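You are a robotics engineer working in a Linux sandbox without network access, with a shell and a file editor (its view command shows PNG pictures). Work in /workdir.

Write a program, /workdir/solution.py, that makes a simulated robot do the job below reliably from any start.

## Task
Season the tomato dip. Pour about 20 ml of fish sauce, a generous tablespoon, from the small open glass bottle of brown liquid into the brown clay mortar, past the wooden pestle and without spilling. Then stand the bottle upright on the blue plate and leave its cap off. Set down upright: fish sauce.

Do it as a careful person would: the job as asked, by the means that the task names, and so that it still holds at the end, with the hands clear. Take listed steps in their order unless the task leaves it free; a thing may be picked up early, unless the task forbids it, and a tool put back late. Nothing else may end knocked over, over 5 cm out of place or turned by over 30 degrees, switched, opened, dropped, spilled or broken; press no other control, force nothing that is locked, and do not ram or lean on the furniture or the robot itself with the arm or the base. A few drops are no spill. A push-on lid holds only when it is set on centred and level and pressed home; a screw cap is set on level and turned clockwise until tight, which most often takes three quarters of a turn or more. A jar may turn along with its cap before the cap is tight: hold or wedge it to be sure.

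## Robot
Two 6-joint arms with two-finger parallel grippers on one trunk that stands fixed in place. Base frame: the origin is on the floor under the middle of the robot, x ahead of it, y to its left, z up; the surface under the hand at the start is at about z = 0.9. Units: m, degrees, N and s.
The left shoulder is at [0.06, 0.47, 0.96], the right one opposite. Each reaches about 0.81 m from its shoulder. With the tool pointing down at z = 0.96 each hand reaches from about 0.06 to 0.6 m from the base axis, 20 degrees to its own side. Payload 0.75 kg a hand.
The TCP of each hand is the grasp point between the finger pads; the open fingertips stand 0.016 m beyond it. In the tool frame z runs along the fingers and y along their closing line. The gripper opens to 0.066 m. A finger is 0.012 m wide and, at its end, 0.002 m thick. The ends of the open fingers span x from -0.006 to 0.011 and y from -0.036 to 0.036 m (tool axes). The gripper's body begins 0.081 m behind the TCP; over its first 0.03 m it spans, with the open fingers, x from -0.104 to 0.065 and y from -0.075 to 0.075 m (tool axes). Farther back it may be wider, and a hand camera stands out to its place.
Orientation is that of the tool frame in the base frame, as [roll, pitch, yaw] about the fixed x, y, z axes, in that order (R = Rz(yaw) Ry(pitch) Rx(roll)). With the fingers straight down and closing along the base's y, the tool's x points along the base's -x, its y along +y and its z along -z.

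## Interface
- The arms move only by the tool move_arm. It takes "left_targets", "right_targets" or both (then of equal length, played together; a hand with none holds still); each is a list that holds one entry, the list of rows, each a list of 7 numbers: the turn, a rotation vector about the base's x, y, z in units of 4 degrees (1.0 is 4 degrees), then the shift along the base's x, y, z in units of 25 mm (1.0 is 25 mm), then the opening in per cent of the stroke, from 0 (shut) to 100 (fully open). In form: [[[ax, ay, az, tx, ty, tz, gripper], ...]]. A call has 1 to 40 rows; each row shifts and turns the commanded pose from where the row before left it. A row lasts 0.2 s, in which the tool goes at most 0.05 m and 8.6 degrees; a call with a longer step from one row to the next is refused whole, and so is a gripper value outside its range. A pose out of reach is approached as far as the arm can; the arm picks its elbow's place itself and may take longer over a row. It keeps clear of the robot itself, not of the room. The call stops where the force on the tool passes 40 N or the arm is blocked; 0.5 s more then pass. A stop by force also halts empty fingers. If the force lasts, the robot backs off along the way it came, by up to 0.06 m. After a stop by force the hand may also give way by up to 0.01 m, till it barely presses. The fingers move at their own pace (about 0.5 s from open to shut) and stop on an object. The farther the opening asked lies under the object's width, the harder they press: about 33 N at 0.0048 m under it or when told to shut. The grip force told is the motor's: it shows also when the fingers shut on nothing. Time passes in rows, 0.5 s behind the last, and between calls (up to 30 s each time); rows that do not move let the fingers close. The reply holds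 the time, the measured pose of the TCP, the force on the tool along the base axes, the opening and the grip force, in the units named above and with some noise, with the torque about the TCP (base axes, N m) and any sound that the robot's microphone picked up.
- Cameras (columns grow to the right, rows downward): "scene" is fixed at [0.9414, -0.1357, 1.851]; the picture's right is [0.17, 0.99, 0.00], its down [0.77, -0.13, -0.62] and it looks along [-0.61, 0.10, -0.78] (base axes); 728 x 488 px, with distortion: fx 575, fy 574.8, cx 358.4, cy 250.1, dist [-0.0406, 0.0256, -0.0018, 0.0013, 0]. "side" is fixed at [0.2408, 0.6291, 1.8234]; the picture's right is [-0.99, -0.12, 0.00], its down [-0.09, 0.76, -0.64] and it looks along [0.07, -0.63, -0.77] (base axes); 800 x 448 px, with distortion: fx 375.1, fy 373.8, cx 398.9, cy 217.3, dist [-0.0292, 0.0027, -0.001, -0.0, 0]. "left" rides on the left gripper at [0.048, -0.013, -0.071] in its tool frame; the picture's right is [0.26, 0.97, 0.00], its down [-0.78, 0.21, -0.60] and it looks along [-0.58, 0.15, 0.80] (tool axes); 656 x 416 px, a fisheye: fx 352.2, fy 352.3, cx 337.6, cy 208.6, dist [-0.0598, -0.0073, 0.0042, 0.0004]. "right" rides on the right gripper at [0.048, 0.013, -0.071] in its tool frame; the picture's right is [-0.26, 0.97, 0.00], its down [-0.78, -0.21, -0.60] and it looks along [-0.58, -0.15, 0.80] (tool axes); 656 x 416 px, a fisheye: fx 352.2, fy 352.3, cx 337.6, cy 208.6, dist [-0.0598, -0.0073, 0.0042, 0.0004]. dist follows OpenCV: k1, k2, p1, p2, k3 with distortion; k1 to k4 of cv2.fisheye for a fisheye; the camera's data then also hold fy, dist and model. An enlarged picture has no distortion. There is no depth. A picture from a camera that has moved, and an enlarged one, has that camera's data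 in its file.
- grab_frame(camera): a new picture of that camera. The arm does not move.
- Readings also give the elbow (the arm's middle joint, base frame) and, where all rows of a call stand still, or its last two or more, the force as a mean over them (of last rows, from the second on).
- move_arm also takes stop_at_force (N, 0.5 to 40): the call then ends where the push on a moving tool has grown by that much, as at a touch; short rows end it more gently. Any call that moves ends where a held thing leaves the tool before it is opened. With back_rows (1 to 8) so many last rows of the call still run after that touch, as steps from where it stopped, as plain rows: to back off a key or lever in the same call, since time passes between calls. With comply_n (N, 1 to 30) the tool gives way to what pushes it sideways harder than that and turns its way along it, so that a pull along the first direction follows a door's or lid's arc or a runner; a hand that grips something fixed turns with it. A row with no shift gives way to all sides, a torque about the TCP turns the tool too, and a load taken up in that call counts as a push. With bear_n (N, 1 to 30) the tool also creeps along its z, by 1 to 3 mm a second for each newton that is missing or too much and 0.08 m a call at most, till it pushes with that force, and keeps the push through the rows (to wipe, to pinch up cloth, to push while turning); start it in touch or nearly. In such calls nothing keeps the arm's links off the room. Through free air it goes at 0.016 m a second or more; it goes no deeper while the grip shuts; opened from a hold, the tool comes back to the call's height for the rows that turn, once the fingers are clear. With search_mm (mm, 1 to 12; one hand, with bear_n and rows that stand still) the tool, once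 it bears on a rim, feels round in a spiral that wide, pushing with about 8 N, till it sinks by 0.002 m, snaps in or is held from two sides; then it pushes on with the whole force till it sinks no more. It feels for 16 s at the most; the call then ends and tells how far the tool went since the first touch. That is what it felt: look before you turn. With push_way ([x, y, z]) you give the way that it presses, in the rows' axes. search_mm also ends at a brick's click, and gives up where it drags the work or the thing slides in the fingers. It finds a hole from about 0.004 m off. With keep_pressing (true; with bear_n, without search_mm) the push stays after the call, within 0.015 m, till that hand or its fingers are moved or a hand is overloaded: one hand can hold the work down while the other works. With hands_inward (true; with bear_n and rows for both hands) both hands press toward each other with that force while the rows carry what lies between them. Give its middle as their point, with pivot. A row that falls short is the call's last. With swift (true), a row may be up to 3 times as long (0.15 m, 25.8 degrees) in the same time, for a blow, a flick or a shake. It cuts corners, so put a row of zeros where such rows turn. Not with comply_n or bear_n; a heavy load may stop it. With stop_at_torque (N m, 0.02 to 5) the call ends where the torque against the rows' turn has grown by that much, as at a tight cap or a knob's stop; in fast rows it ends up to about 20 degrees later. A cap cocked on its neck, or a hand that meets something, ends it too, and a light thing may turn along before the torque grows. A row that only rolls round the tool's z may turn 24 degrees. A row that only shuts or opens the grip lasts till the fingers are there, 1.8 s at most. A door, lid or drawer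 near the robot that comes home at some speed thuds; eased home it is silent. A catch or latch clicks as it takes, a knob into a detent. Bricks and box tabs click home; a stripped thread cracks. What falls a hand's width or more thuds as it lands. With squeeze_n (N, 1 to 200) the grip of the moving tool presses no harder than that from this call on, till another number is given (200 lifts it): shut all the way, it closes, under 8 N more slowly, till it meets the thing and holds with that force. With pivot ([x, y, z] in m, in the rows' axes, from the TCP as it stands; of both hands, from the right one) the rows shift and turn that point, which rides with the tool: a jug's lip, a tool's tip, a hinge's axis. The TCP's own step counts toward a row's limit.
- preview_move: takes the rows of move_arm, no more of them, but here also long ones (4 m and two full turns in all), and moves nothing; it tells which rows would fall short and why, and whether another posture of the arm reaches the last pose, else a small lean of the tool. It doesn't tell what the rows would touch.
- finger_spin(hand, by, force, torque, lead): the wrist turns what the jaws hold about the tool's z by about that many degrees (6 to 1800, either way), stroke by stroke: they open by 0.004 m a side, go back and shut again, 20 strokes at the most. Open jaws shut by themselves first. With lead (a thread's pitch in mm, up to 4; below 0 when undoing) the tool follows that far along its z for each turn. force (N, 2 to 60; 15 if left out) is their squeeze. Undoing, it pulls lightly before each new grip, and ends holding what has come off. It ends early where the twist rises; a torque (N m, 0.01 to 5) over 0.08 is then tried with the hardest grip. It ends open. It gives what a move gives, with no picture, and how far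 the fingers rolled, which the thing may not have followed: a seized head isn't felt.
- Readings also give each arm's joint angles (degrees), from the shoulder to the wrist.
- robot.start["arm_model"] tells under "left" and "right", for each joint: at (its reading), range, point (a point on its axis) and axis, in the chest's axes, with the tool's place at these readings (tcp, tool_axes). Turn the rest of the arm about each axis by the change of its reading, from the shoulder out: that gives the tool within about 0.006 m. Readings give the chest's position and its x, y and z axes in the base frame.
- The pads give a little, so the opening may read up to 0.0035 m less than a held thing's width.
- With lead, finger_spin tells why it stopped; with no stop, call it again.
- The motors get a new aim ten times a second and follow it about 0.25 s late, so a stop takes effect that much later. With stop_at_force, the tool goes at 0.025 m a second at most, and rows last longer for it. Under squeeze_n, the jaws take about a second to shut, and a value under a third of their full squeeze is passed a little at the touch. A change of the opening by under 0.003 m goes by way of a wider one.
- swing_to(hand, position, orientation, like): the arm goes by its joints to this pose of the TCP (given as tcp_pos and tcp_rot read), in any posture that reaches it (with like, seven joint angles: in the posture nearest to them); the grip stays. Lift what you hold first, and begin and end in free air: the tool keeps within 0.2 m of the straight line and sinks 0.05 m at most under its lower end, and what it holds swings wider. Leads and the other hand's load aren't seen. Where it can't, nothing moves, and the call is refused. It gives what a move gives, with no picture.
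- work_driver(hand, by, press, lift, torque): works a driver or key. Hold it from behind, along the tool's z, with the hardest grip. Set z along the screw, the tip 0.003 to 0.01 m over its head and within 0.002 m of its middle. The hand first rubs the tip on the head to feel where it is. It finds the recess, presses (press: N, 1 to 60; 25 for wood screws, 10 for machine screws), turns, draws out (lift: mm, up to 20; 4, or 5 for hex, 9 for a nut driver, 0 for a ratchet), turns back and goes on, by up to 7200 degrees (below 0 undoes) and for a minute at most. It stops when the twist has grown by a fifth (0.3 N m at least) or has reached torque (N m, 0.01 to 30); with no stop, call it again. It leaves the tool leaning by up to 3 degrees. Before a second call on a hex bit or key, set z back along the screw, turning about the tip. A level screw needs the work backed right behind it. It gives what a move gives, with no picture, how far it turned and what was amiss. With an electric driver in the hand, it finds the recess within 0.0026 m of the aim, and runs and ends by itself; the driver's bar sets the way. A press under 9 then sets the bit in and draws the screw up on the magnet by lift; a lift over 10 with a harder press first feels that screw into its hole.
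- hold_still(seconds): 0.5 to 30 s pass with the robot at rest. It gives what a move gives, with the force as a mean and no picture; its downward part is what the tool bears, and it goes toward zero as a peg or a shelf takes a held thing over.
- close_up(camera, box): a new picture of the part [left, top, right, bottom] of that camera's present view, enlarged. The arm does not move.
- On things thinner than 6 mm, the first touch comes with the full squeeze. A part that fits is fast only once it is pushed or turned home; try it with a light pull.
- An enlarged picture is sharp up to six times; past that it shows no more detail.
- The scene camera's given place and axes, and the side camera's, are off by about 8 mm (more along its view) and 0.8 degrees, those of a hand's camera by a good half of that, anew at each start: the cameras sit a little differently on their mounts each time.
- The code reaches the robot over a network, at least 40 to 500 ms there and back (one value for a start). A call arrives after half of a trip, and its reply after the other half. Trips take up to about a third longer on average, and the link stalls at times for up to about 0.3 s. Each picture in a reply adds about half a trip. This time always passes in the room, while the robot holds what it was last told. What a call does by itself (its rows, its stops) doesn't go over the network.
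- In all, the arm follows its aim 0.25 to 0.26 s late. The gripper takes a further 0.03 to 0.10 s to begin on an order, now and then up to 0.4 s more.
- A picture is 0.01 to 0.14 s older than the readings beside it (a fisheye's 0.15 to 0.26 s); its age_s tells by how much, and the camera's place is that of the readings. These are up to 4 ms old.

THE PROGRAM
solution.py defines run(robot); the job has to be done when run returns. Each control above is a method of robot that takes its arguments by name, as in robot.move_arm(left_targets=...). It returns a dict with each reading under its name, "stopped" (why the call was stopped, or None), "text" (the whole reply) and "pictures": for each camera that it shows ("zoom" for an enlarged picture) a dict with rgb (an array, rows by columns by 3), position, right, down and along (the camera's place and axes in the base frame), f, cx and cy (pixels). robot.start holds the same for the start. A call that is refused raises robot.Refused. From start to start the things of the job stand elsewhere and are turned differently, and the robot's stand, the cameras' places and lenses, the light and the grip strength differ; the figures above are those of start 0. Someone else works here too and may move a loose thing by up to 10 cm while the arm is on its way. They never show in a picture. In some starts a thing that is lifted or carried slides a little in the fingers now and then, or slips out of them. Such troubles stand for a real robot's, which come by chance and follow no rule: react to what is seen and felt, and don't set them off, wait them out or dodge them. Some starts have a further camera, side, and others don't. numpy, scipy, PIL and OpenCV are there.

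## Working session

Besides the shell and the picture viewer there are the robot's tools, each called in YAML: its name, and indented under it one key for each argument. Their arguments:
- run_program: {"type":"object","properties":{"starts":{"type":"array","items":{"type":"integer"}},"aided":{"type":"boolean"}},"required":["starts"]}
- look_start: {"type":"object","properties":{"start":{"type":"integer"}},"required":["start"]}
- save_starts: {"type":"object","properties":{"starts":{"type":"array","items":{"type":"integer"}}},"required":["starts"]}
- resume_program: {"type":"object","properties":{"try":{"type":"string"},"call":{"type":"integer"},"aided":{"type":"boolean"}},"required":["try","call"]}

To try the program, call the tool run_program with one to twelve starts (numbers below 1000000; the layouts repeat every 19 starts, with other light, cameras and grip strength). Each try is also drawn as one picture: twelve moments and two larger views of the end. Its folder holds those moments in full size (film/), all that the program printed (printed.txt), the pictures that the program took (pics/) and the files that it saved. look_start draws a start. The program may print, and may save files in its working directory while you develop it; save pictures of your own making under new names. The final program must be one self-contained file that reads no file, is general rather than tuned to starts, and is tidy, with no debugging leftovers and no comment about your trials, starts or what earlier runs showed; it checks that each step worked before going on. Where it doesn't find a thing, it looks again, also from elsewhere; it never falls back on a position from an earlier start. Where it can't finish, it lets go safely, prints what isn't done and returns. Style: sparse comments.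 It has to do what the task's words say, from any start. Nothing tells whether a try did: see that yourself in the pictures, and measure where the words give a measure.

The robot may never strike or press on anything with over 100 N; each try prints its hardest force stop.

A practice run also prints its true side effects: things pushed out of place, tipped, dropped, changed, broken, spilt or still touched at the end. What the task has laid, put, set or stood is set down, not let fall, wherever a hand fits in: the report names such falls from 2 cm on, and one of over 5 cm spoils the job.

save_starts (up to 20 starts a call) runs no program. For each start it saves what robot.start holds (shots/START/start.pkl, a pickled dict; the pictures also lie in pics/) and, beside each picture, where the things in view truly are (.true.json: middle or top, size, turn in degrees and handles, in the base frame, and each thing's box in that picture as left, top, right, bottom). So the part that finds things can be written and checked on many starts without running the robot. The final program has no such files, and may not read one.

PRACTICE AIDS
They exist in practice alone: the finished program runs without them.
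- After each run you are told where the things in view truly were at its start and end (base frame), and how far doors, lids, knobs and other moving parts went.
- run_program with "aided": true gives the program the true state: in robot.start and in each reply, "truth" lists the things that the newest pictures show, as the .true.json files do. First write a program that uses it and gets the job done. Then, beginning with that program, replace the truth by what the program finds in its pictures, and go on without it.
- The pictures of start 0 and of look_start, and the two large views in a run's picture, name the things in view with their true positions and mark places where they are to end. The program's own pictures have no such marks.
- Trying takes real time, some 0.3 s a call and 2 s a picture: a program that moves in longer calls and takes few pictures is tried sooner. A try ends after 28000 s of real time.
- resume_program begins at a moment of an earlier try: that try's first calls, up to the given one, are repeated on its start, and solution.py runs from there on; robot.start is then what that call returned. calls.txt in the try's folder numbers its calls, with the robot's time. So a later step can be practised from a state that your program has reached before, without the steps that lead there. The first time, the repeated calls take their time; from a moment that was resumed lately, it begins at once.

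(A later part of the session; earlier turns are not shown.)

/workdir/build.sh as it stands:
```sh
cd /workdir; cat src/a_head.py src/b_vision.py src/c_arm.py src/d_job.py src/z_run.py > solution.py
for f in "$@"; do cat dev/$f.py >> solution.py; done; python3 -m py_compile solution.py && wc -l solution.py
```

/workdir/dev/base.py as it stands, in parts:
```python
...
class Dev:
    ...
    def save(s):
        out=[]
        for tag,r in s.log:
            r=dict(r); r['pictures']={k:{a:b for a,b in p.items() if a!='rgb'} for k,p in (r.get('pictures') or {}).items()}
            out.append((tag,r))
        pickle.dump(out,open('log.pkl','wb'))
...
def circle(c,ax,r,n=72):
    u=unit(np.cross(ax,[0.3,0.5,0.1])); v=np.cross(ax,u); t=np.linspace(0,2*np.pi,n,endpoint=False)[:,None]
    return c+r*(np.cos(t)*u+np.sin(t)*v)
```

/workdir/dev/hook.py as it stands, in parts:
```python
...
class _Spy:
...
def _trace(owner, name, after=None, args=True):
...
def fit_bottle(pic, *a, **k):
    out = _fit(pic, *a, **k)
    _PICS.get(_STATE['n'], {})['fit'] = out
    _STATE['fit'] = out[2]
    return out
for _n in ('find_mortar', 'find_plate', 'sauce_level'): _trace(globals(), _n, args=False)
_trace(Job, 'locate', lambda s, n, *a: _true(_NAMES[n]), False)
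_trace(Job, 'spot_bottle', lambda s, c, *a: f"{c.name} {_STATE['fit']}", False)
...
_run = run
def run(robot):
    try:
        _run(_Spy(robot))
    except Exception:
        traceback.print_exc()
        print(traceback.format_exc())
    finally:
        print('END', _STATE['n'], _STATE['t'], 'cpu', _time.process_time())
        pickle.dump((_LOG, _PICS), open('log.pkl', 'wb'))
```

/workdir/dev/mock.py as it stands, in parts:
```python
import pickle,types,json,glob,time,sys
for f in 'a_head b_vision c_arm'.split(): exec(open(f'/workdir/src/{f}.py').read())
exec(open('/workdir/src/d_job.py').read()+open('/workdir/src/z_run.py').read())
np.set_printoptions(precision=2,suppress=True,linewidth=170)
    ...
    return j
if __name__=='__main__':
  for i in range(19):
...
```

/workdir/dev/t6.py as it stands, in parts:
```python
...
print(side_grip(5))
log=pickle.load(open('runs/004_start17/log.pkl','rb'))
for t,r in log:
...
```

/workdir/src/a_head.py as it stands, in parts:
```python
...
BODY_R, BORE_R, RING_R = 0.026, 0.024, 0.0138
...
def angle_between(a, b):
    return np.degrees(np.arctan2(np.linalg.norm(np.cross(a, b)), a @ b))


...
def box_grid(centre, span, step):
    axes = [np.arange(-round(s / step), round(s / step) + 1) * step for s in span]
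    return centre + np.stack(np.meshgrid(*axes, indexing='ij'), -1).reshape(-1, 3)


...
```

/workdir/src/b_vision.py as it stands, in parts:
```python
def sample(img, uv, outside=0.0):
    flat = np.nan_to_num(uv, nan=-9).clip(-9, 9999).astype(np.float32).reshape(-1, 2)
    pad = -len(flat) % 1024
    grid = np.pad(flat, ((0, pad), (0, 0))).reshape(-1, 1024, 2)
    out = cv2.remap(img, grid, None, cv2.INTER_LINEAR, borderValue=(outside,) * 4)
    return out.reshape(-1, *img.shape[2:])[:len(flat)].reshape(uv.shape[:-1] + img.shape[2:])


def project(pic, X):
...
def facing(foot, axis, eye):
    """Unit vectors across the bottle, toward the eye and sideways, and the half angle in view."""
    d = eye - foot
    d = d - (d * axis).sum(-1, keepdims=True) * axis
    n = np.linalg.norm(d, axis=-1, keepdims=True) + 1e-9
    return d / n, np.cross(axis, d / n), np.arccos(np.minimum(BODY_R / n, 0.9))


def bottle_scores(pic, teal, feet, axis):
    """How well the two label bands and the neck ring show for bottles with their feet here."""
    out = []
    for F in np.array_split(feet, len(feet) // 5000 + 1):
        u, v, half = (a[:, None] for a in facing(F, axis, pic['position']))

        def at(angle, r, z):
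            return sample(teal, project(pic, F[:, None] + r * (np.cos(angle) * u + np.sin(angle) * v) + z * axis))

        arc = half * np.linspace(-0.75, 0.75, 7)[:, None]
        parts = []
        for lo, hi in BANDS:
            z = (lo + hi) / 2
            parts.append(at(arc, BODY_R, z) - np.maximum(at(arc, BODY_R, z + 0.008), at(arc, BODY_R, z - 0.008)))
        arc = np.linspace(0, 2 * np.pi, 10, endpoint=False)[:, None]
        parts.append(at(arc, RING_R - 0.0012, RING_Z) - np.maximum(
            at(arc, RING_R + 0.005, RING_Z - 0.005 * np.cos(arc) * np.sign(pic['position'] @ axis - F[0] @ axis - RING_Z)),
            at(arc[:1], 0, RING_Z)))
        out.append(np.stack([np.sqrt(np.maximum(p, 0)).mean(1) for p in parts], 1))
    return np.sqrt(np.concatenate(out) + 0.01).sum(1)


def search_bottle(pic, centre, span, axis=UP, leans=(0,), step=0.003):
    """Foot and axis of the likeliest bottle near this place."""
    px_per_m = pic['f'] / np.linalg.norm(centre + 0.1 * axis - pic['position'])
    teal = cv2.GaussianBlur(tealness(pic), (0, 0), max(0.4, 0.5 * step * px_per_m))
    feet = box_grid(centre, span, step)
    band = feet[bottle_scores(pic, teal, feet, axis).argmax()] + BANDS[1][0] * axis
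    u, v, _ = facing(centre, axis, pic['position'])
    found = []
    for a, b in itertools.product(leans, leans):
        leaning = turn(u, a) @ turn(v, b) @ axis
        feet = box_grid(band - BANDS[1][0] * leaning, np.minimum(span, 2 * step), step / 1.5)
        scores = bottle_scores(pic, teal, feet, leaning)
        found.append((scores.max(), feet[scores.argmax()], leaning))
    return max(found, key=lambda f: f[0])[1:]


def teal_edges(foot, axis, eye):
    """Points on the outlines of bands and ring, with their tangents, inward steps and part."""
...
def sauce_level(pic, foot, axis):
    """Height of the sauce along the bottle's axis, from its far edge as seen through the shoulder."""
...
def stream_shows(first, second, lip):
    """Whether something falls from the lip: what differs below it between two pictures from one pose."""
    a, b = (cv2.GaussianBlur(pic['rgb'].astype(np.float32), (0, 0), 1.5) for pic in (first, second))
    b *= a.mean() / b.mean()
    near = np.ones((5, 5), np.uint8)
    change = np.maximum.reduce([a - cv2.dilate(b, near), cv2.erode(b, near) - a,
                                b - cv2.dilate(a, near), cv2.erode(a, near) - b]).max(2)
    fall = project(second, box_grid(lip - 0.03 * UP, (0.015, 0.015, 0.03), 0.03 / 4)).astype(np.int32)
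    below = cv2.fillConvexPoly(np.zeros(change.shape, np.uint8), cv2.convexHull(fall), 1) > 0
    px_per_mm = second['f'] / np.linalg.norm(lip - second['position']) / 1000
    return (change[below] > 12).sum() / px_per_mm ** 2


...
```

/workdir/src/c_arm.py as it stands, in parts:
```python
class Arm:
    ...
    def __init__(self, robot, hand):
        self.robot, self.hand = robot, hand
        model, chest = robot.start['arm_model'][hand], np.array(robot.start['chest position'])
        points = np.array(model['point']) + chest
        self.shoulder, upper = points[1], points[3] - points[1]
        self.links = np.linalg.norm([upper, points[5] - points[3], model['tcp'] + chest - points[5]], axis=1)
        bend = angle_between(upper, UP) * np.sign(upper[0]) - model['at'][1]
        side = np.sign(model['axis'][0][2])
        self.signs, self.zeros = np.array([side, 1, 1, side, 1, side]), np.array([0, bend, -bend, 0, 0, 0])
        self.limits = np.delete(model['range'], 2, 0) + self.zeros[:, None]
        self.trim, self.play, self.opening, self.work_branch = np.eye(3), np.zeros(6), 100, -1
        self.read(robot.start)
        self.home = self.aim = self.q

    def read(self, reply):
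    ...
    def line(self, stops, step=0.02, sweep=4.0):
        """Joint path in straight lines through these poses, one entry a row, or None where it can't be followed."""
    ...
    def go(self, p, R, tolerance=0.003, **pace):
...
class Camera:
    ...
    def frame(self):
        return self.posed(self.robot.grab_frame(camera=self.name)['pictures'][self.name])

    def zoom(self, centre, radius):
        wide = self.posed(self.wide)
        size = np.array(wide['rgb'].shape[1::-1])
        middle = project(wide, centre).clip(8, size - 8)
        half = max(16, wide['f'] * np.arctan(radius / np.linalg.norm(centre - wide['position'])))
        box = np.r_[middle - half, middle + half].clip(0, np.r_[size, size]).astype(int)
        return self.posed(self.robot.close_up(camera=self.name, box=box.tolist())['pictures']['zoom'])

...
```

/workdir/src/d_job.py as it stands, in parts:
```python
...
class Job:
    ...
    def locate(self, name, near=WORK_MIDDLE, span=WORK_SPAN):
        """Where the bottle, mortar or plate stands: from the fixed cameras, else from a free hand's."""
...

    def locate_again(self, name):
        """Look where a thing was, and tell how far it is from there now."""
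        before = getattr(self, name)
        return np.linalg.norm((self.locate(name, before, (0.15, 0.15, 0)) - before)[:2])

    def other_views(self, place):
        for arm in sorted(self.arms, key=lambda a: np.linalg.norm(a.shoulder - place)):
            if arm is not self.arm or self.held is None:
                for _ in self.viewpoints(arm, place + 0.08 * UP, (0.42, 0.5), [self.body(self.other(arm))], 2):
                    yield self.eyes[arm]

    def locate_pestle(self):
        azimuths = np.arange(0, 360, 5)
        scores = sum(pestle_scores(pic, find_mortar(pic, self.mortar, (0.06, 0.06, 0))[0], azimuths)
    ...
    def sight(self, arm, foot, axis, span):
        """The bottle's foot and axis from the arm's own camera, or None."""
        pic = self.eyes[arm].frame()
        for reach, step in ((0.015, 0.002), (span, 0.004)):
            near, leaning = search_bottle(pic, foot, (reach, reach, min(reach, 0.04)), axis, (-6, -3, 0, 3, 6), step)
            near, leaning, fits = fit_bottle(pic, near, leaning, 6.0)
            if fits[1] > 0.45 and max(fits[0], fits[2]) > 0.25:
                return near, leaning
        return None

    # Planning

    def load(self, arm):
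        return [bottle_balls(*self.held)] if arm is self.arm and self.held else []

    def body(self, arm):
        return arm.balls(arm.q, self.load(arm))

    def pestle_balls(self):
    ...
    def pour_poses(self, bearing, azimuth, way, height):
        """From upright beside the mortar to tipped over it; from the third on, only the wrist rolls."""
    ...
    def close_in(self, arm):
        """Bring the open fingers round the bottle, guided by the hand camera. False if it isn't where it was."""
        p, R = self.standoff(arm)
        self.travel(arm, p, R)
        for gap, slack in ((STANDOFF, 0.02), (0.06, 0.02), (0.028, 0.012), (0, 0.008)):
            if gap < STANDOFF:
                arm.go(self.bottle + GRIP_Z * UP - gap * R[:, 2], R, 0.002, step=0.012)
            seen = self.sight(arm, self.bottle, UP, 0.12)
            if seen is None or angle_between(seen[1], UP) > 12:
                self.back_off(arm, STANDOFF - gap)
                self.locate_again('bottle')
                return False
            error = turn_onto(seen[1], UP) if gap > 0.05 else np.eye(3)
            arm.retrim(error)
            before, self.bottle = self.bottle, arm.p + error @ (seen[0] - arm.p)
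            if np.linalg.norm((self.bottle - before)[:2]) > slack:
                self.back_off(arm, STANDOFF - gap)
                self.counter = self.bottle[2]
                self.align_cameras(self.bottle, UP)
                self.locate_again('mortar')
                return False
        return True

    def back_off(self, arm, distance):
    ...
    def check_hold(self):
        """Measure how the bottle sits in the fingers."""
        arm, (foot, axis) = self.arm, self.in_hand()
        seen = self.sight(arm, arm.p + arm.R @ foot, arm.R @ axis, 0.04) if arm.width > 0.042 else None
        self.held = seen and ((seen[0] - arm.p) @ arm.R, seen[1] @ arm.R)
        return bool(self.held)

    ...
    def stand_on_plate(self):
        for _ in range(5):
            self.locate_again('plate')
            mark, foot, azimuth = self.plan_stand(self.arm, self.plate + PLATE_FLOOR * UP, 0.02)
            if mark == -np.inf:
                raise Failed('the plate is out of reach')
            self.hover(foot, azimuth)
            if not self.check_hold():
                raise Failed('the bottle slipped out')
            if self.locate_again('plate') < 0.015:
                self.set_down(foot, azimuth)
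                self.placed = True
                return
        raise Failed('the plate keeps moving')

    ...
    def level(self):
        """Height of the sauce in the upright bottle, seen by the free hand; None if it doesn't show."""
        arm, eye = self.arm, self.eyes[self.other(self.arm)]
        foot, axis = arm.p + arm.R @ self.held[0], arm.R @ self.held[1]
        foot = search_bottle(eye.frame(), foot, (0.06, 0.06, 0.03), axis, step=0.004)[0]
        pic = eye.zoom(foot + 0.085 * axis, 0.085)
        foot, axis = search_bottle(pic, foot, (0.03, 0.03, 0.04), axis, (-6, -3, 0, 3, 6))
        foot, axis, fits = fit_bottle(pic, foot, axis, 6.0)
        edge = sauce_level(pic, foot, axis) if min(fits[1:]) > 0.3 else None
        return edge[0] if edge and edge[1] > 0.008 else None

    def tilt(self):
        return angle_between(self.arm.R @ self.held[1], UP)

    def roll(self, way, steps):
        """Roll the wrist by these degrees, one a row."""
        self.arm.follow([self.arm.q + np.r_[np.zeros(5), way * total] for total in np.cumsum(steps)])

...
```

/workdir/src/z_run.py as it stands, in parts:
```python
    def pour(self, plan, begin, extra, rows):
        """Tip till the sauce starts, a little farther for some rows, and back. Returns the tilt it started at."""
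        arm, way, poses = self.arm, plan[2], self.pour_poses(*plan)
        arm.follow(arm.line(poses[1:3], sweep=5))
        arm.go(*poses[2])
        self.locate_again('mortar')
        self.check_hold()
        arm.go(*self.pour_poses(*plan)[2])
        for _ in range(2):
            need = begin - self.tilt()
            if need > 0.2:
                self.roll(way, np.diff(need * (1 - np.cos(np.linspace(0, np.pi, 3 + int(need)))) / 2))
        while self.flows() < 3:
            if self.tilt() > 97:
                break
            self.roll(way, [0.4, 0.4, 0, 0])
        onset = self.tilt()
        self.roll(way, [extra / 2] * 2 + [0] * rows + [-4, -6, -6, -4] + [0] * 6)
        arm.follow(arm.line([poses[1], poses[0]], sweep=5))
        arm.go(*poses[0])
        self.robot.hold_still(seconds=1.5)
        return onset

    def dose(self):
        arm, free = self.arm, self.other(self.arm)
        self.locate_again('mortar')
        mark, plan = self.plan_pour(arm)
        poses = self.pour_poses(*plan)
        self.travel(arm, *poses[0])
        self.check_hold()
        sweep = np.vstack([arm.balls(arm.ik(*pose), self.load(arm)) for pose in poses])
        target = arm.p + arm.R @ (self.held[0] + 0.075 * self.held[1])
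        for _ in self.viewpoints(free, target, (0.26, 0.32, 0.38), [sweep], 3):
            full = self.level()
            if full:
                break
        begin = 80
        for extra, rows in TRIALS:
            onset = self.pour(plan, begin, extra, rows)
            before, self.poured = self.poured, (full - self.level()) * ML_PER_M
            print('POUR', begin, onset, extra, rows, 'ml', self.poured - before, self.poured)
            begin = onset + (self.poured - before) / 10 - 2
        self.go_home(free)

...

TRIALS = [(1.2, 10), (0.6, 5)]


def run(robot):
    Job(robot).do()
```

View /workdir/pics/a.png

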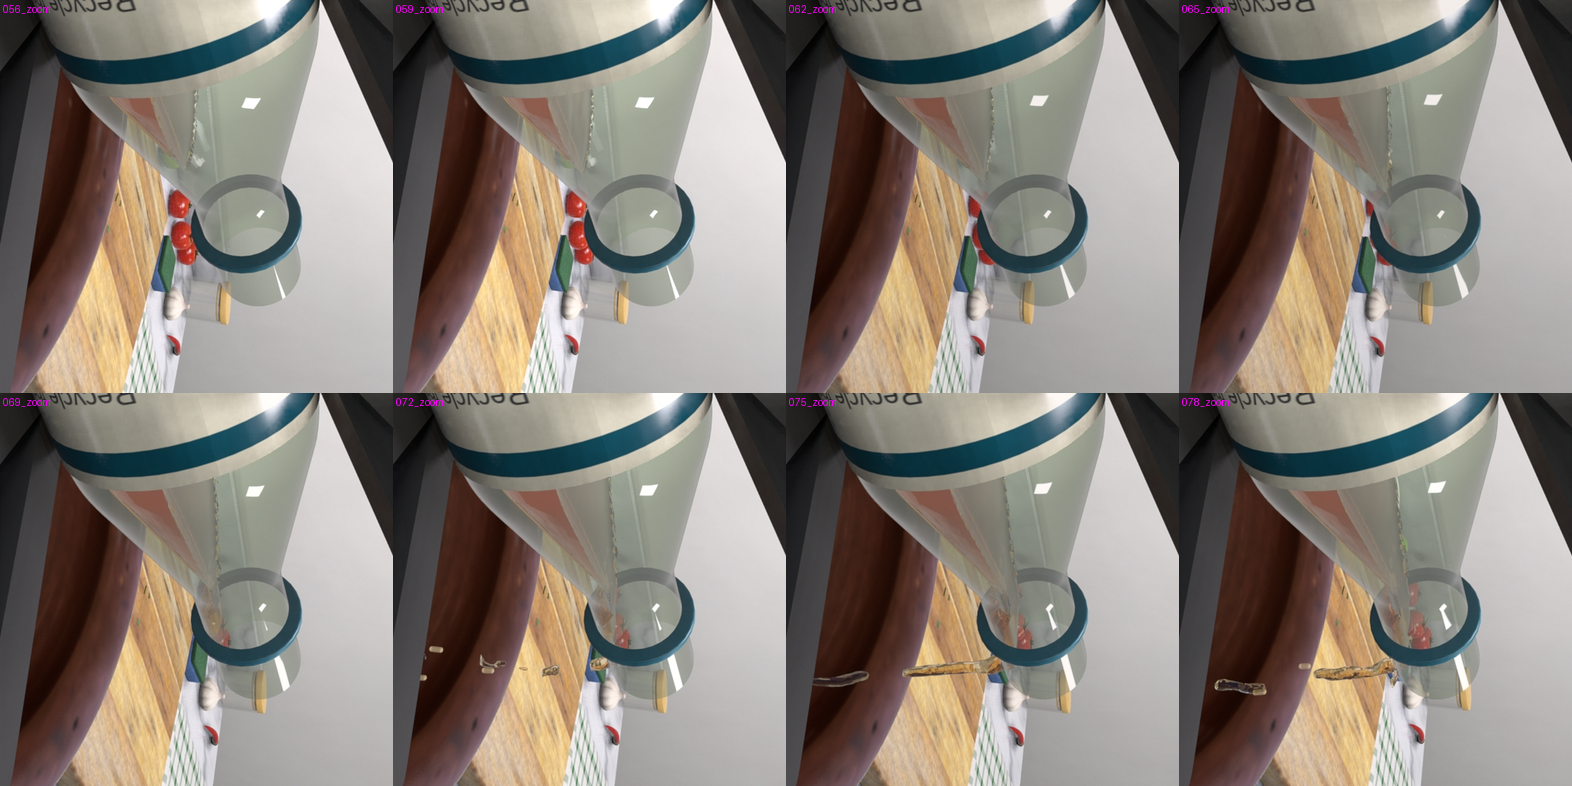

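```bash
cd /workdir; cat > dev/rl.py <<'E'
import pickle,glob,json,sys,os
from PIL import Image
for f in 'a_head b_vision'.split(): exec(open(f'/workdir/src/{f}.py').read())
np.set_printoptions(precision=4,suppress=True,linewidth=180)
def pics(run):
    d=glob.glob(f'/workdir/runs/*{run}')[0]
    log,P=pickle.load(open(d+'/log.pkl','rb'))
    fs=[f for f in sorted(glob.glob(d+'/pics/*.png'),key=lambda f:int(os.path.basename(f).split('_')[0])) if not os.path.basename(f).startswith('000')]
    assert len(fs)==len(P),(len(fs),len(P))
    calls={n:(name,kw,r) for n,name,kw,r in log}
    for (n,p),f in zip(sorted(P.items()),fs):
        p['file']=f; p['camera']=calls[n][1]['camera']; p['call']=calls[n][0]; p.pop('teal',None)
    return P
def get(P,n):
    p=dict(P[n]); p['rgb']=np.array(Image.open(p['file']).convert('RGB')); return p
def overlay(p,fit=None):
    im=p['rgb'].copy(); fit=fit or p.get('fit')
    if fit:
        X,*_=teal_edges(fit[0],fit[1],p['position'])
        for u in project(p,fit[0]+X): cv2.circle(im,tuple(int(round(x)) for x in u),1,(255,0,0),-1)
    return im
def sheet(ims,cols,scale=1,out='/workdir/pics/a.png'):
    h,w=max(i.shape[0] for i in ims),max(i.shape[1] for i in ims)
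    M=np.zeros((h*-(-len(ims)//cols),w*cols,3),np.uint8)
    for k,i in enumerate(ims): M[k//cols*h:k//cols*h+i.shape[0],k%cols*w:k%cols*w+i.shape[1]]=i
    Image.fromarray(cv2.resize(M,None,fx=scale,fy=scale,interpolation=cv2.INTER_AREA)).save(out)
if __name__=='__main__':
    ims=[]
    for a in sys.argv[3:]:
        run,ns=a.split(':'); P=pics(run)
        for n in ns.split(','):
            im=overlay(get(P,int(n))); cv2.putText(im,f'{run}:{n}',(4,16),0,.55,(255,0,255),2); ims.append(im)
    sheet(ims,int(sys.argv[1]),float(sys.argv[2]))
E
python3 dev/rl.py 3 0.85 8_start1:51,57,63 8_start6:67,81,82 8_start17:42,45,113
```

```text
(no output)
```

View /workdir/pics/a.png

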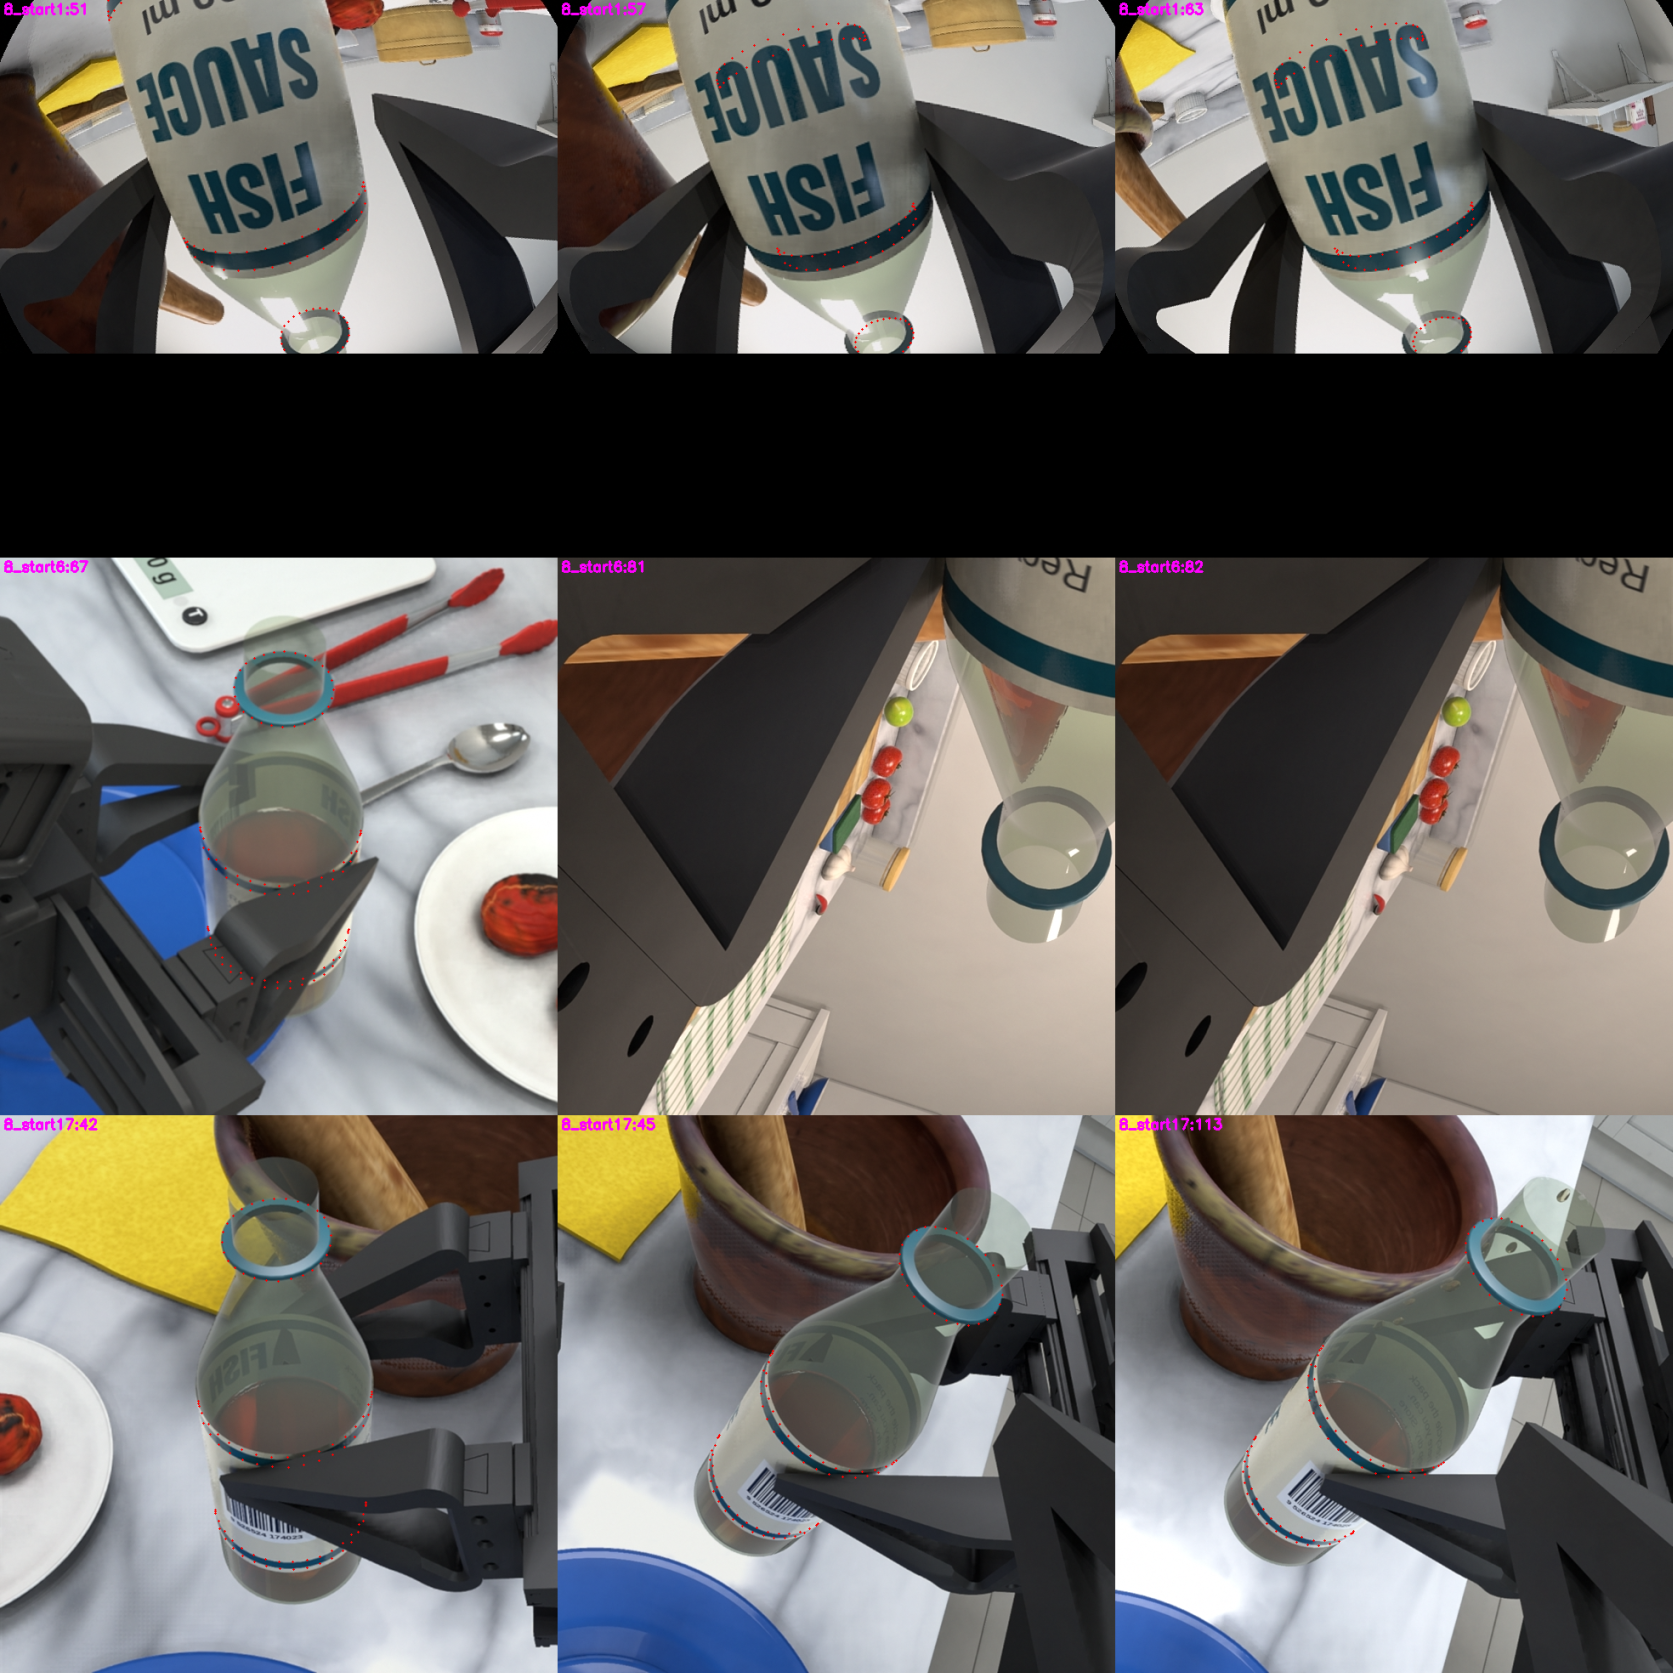

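```bash
cd /workdir; cat > dev/t7.py <<'E'
exec(open('/workdir/dev/rl.py').read().split("if __name__")[0])
ims=[]
for run,pairs in(('8_start6',[(81,82)]),('8_start17',[(74,75),(80,81),(106,107)])):
    P=pics(run)
    for m,n in pairs:
        A,B=get(P,m),get(P,n)
        a,b=(cv2.GaussianBlur(p['rgb'].astype(np.float32),(0,0),1.5) for p in(A,B))
        g=[cv2.cvtColor(p['rgb'],cv2.COLOR_RGB2GRAY).astype(np.float32) for p in(A,B)]
        print(run,m,cv2.phaseCorrelate(*g),a.mean()/b.mean(),A['f'],[P[k]['age_s'] for k in(m,n)])
        ims+=[B['rgb'],np.clip(128+4*(a-b),0,255).astype(np.uint8)]
sheet(ims,4,.62)
E
python3 dev/t7.py
```

```text
8_start6 81 ((0.5248822657840719, 0.5062690414362123), 0.9688947584447873) 1.105632 575.6 [0.198, 0.189]
8_start17 74 ((1.0336759300245717, 0.4192283121015521), 1.0531288755733454) 1.0422232 846.3 [0.192, 0.205]
8_start17 80 ((0.4211060985804238, 0.5404582096114723), 0.9557468632115912) 0.96007156 850.7 [0.195, 0.194]
8_start17 106 ((0.49786054814018144, 0.4961870350285267), 0.882408010625643) 0.9664565 850.7 [0.201, 0.19]
```

View /workdir/pics/a.png

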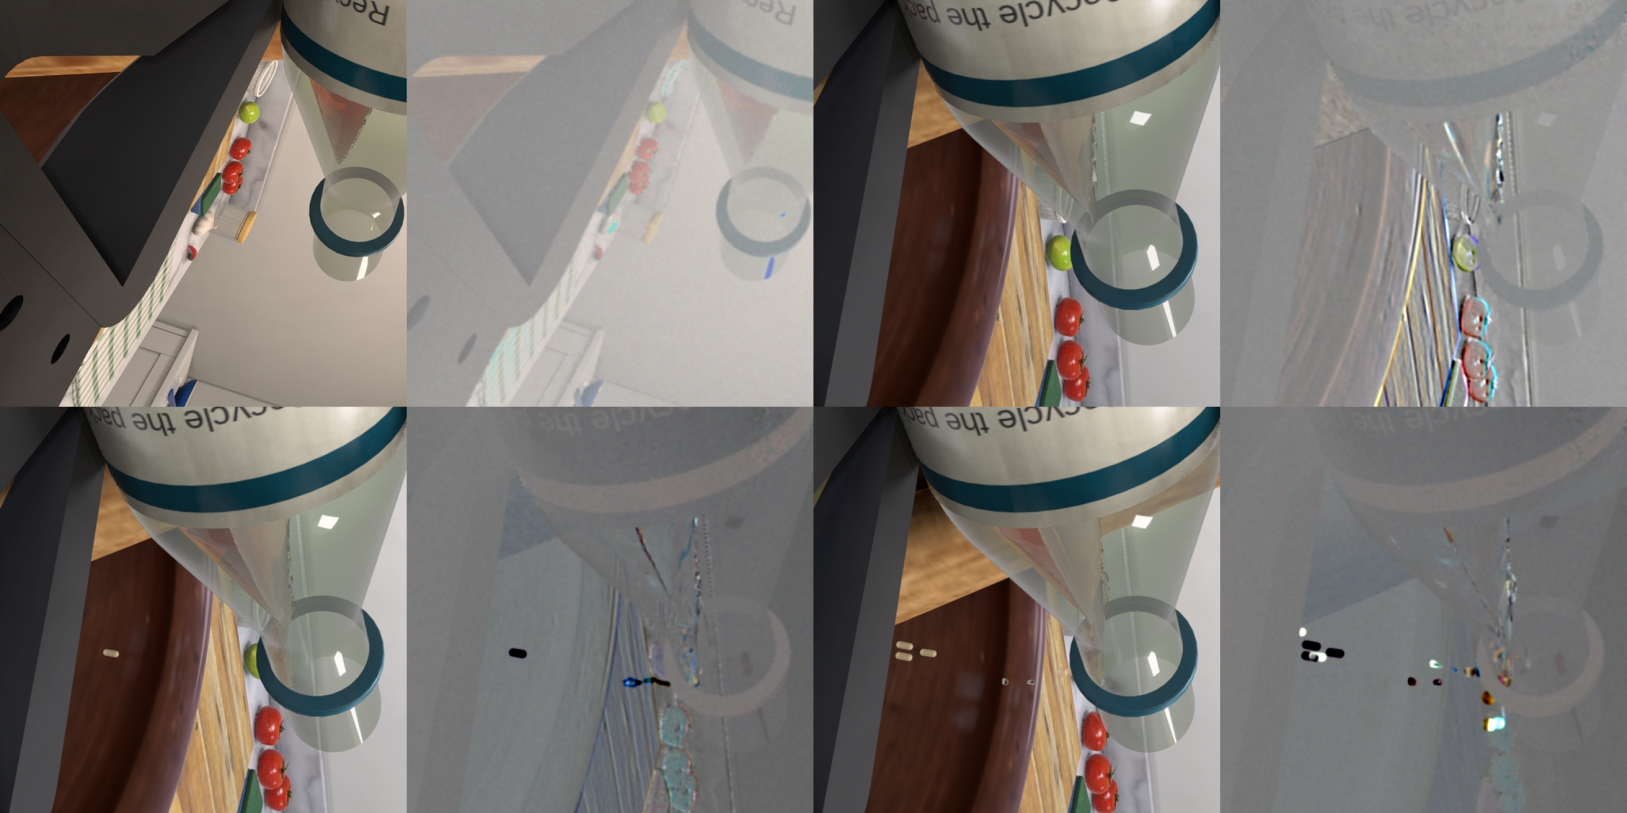

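```bash
cd /workdir; cat > dev/t8.py <<'E'
exec(open('/workdir/dev/rl.py').read().split("if __name__")[0])
ims=[]
for a in sys.argv[1:]:
  run,ns=a.split(':'); P=pics(run)
  for n in map(int,ns.split(',')):
    p=get(P,n); foot,axis,q=p['fit']
    u,v,_=facing(foot,axis,p['position'])
    an=np.radians(np.linspace(-70,70,180))[:,None]; out=BORE_R*(-np.cos(an)*u+np.sin(an)*v)
    zs=np.arange(0.11,0.035,-0.00015)
    im=sample(p['rgb'],project(p,foot+out+zs[:,None,None]*axis)).astype(np.float32)
    c=im/p['white']; red=(c[...,0]-c[...,1])/(c[...,0]+c[...,1]+10)
    a_=np.clip((im-im.mean())*3+128,0,255).astype(np.uint8); b_=cv2.cvtColor(np.clip(128+red*1200,0,255).astype(np.uint8),cv2.COLOR_GRAY2RGB)
    im=np.vstack([a_,b_])
    for k in(0,1):
      for z in np.arange(.04,.11,.01): cv2.line(im,(0,int((.11-z)/.00015)+k*len(zs)),(10,int((.11-z)/.00015)+k*len(zs)),(255,255,0),1)
    cv2.putText(im,f'{run[2:]}:{n}',(12,14),0,.45,(255,0,255),1); ims.append(im)
    print(a,n,axis,q,'el',round(90-angle_between(p['position']-foot-.065*axis,axis),1),sauce_level(p,foot,axis))
sheet(ims,len(ims),1)
E
python3 dev/t8.py 8_start17:42,45,87,113 8_start6:67,88
```

```text
8_start17:42,45,87,113 42 [0.0193 0.0743 0.997 ] [0.5278 0.2222 1.    ] el 54.7 (np.float64(0.07139999999999974), np.float64(0.018408818542957305))
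8_start17:42,45,87,113 45 [0.0173 0.0666 0.9976] [0.5556 0.6111 1.    ] el 55.1 (np.float64(0.07199999999999974), np.float64(0.03190301719878335))
8_start17:42,45,87,113 87 [0.0123 0.0698 0.9975] [0.5556 0.6389 0.9643] el 55.0 (np.float64(0.06859999999999977), np.float64(0.022066678956616667))
8_start17:42,45,87,113 113 [0.0112 0.0705 0.9974] [0.5833 0.6111 1.    ] el 50.9 (np.float64(0.06729999999999978), np.float64(0.0317455221345881))
8_start6:67,88 67 [0.0458 0.0063 0.9989] [0.1667 0.1389 1.    ] el 55.6 (np.float64(0.06979999999999975), np.float64(0.022865633216861175))
8_start6:67,88 88 [ 0.0563 -0.0029  0.9984] [0.1111 0.1389 1.    ] el 56.0 (np.float64(0.06969999999999976), np.float64(0.024949552165344356))
```

View /workdir/pics/a.png

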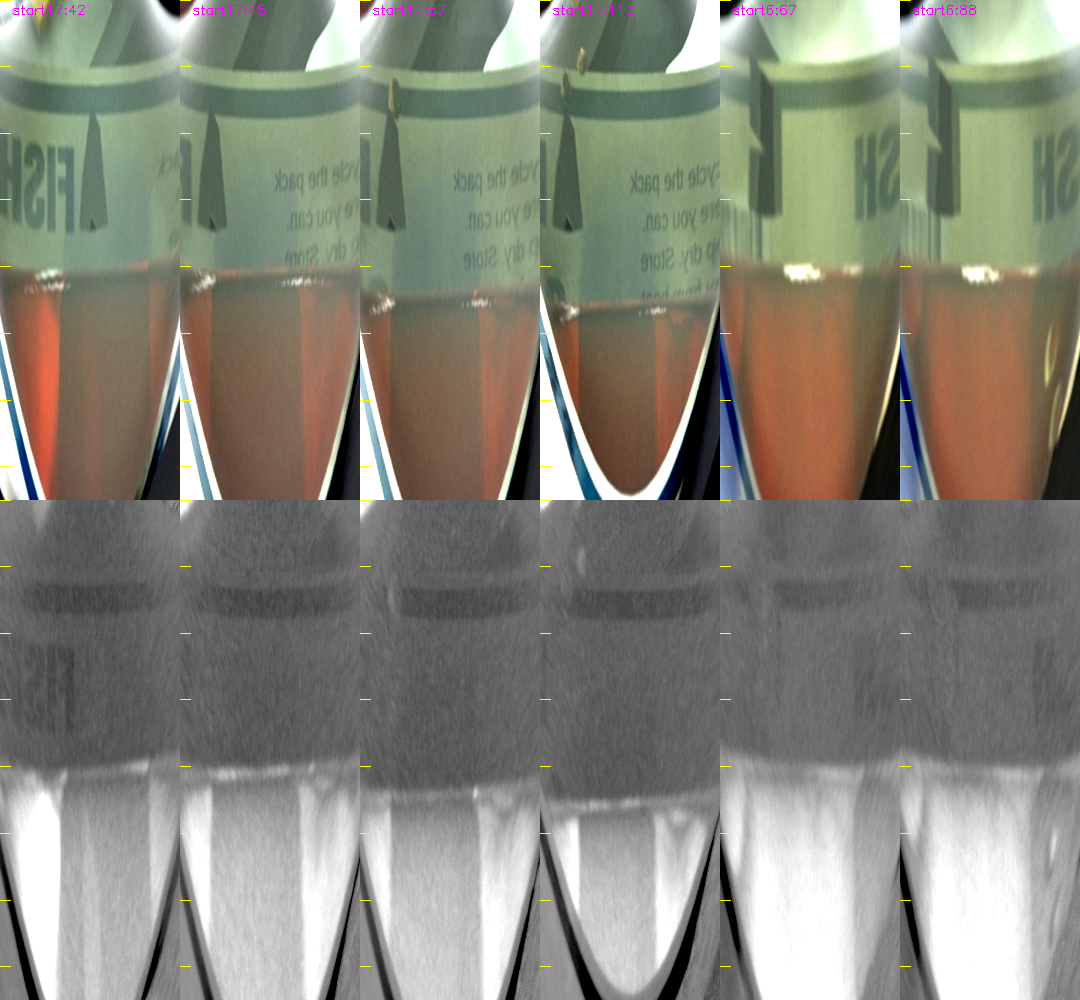

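```bash
cd /workdir; python3 - <<'E'
p='/workdir/src/b_vision.py'; v=open(p).read()
v=v.replace('''    b *= a.mean() / b.mean()
''','''    gain = np.median((a / (b + 1))[::4, ::4].reshape(-1, 3), 0)
    a, b = (np.minimum(img, 235 * np.minimum(gain, 1)) for img in (a, b * gain))
''')
v=v.replace("def bottle_scores(pic, teal, feet, axis):","def bottle_scores(pic, teal, feet, axis, gap):")
v=v.replace("at(arc, BODY_R, z + 0.008), at(arc, BODY_R, z - 0.008)","at(arc, BODY_R, z + gap), at(arc, BODY_R, z - gap)")
v=v.replace('''    feet = box_grid(centre, span, step)
    band = feet[bottle_scores(pic, teal, feet, axis).argmax()]''','''    feet, gap = box_grid(centre, span, step), np.clip(8 / px_per_m, 0.005, 0.008)
    band = feet[bottle_scores(pic, teal, feet, axis, gap).argmax()]''')
v=v.replace("scores = bottle_scores(pic, teal, feet, leaning)","scores = bottle_scores(pic, teal, feet, leaning, gap)")
open(p,'w').write(v)
p='/workdir/src/d_job.py'; v=open(p).read()
a=v.index("        pic = self.eyes[arm].frame()\n        for reach"); b=v.index("    # Planning")
v=v[:a]+'''        eye = self.eyes[arm]
        for reach, step in ((0.016, 0.002), (span, 0.004)):
            pic = eye.frame() if reach > 0.05 else eye.zoom(foot + 0.115 * axis, 0.055 + reach)
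            near, leaning = search_bottle(pic, foot, (reach, reach, min(reach, 0.04)), axis, (-6, -3, 0, 3, 6), step)
            near, leaning, fits = fit_bottle(pic, near, leaning, 6.0)
            if fits[1] > 0.45 and fits[2] > 0.3:
                return near, leaning
        return None

'''+v[b:]
v=v.replace("if min(fits[1:]) > 0.3 else None","if fits[2] > 0.6 and fits[0] + fits[1] > 0.15 else None")
a=v.index("    def locate_again"); b=v.index("    def other_views")
v=v[:a]+'''    def locate_again(self, name):
        self.locate(name, getattr(self, name), (0.15, 0.15, 0))

    def has_moved(self, name):
        """Look again with the hand in the way: only a clear shift replaces what is known."""
        before = getattr(self, name)
        self.locate_again(name)
        if np.linalg.norm(getattr(self, name) - before) > 0.022:
            return True
        setattr(self, name, before)
        return False

'''+v[b:]
v=v.replace("if self.locate_again('plate') < 0.015:","if not self.has_moved('plate'):")
open(p,'w').write(v)
p='/workdir/src/z_run.py'; v=open(p).read()
v=v.replace('''        self.locate_again('mortar')
        self.check_hold()
        arm.go(*self.pour_poses(*plan)[2])
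''','''        self.has_moved('mortar')
''')
v=v.replace('''        self.roll(way, [extra / 2] * 2 + [0] * rows + [-4, -6, -6, -4] + [0] * 6)
''','''        self.roll(way, [extra / 2] * 2)
        self.roll(way, [0] * rows + [-4, -6, -6, -4] + [0] * 6)
''')
v=v.replace("self.roll(way, [0.4, 0.4, 0, 0])","self.roll(way, [0.35, 0.35, 0])")
v=v.replace("for extra, rows in TRIALS:","for extra, rows in TRIALS[int(self.plate[1] * 1e4) % 3]:")
v=v.replace("TRIALS = [(1.2, 10), (0.6, 5)]","TRIALS = [[(2.0, 10), (1.0, 5), (1.5, 2)], [(2.5, 5), (1.5, 5), (0.5, 5)], [(1.5, 20), (2, 2), (1, 10)]]")
open(p,'w').write(v)
p='/workdir/dev/hook.py'; v=open(p).read()
v=v.replace("for _n in ('find_mortar', 'find_plate', 'sauce_level'): _trace(globals(), _n, args=False)","for _n in ('find_mortar', 'find_plate', 'sauce_level'): _trace(globals(), _n, args=False)\n_trace(Job, 'roll', lambda s, *a: f'tilt {s.tilt():.2f}', False)")
v=v.replace("        traceback.print_exc()\n        print(traceback.format_exc())","        print(traceback.format_exc()[-400:])")
v=v.replace("def run(robot):\n    try:\n        _run(_Spy(robot))","def run(robot):\n    import sys\n    out, sys.stdout = sys.stdout, open('trace.txt', 'w', buffering=1)\n    try:\n        _run(_Spy(robot))")
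v=v.replace("        pickle.dump((_LOG, _PICS), open('log.pkl', 'wb'))","        pickle.dump((_LOG, _PICS), open('log.pkl', 'wb'))\n        sys.stdout = out\n        print(''.join(l for l in open('trace.txt') if not l.startswith('[')))")
open(p,'w').write(v)
E
sh build.sh hook
```

```text
1035 solution.py
```

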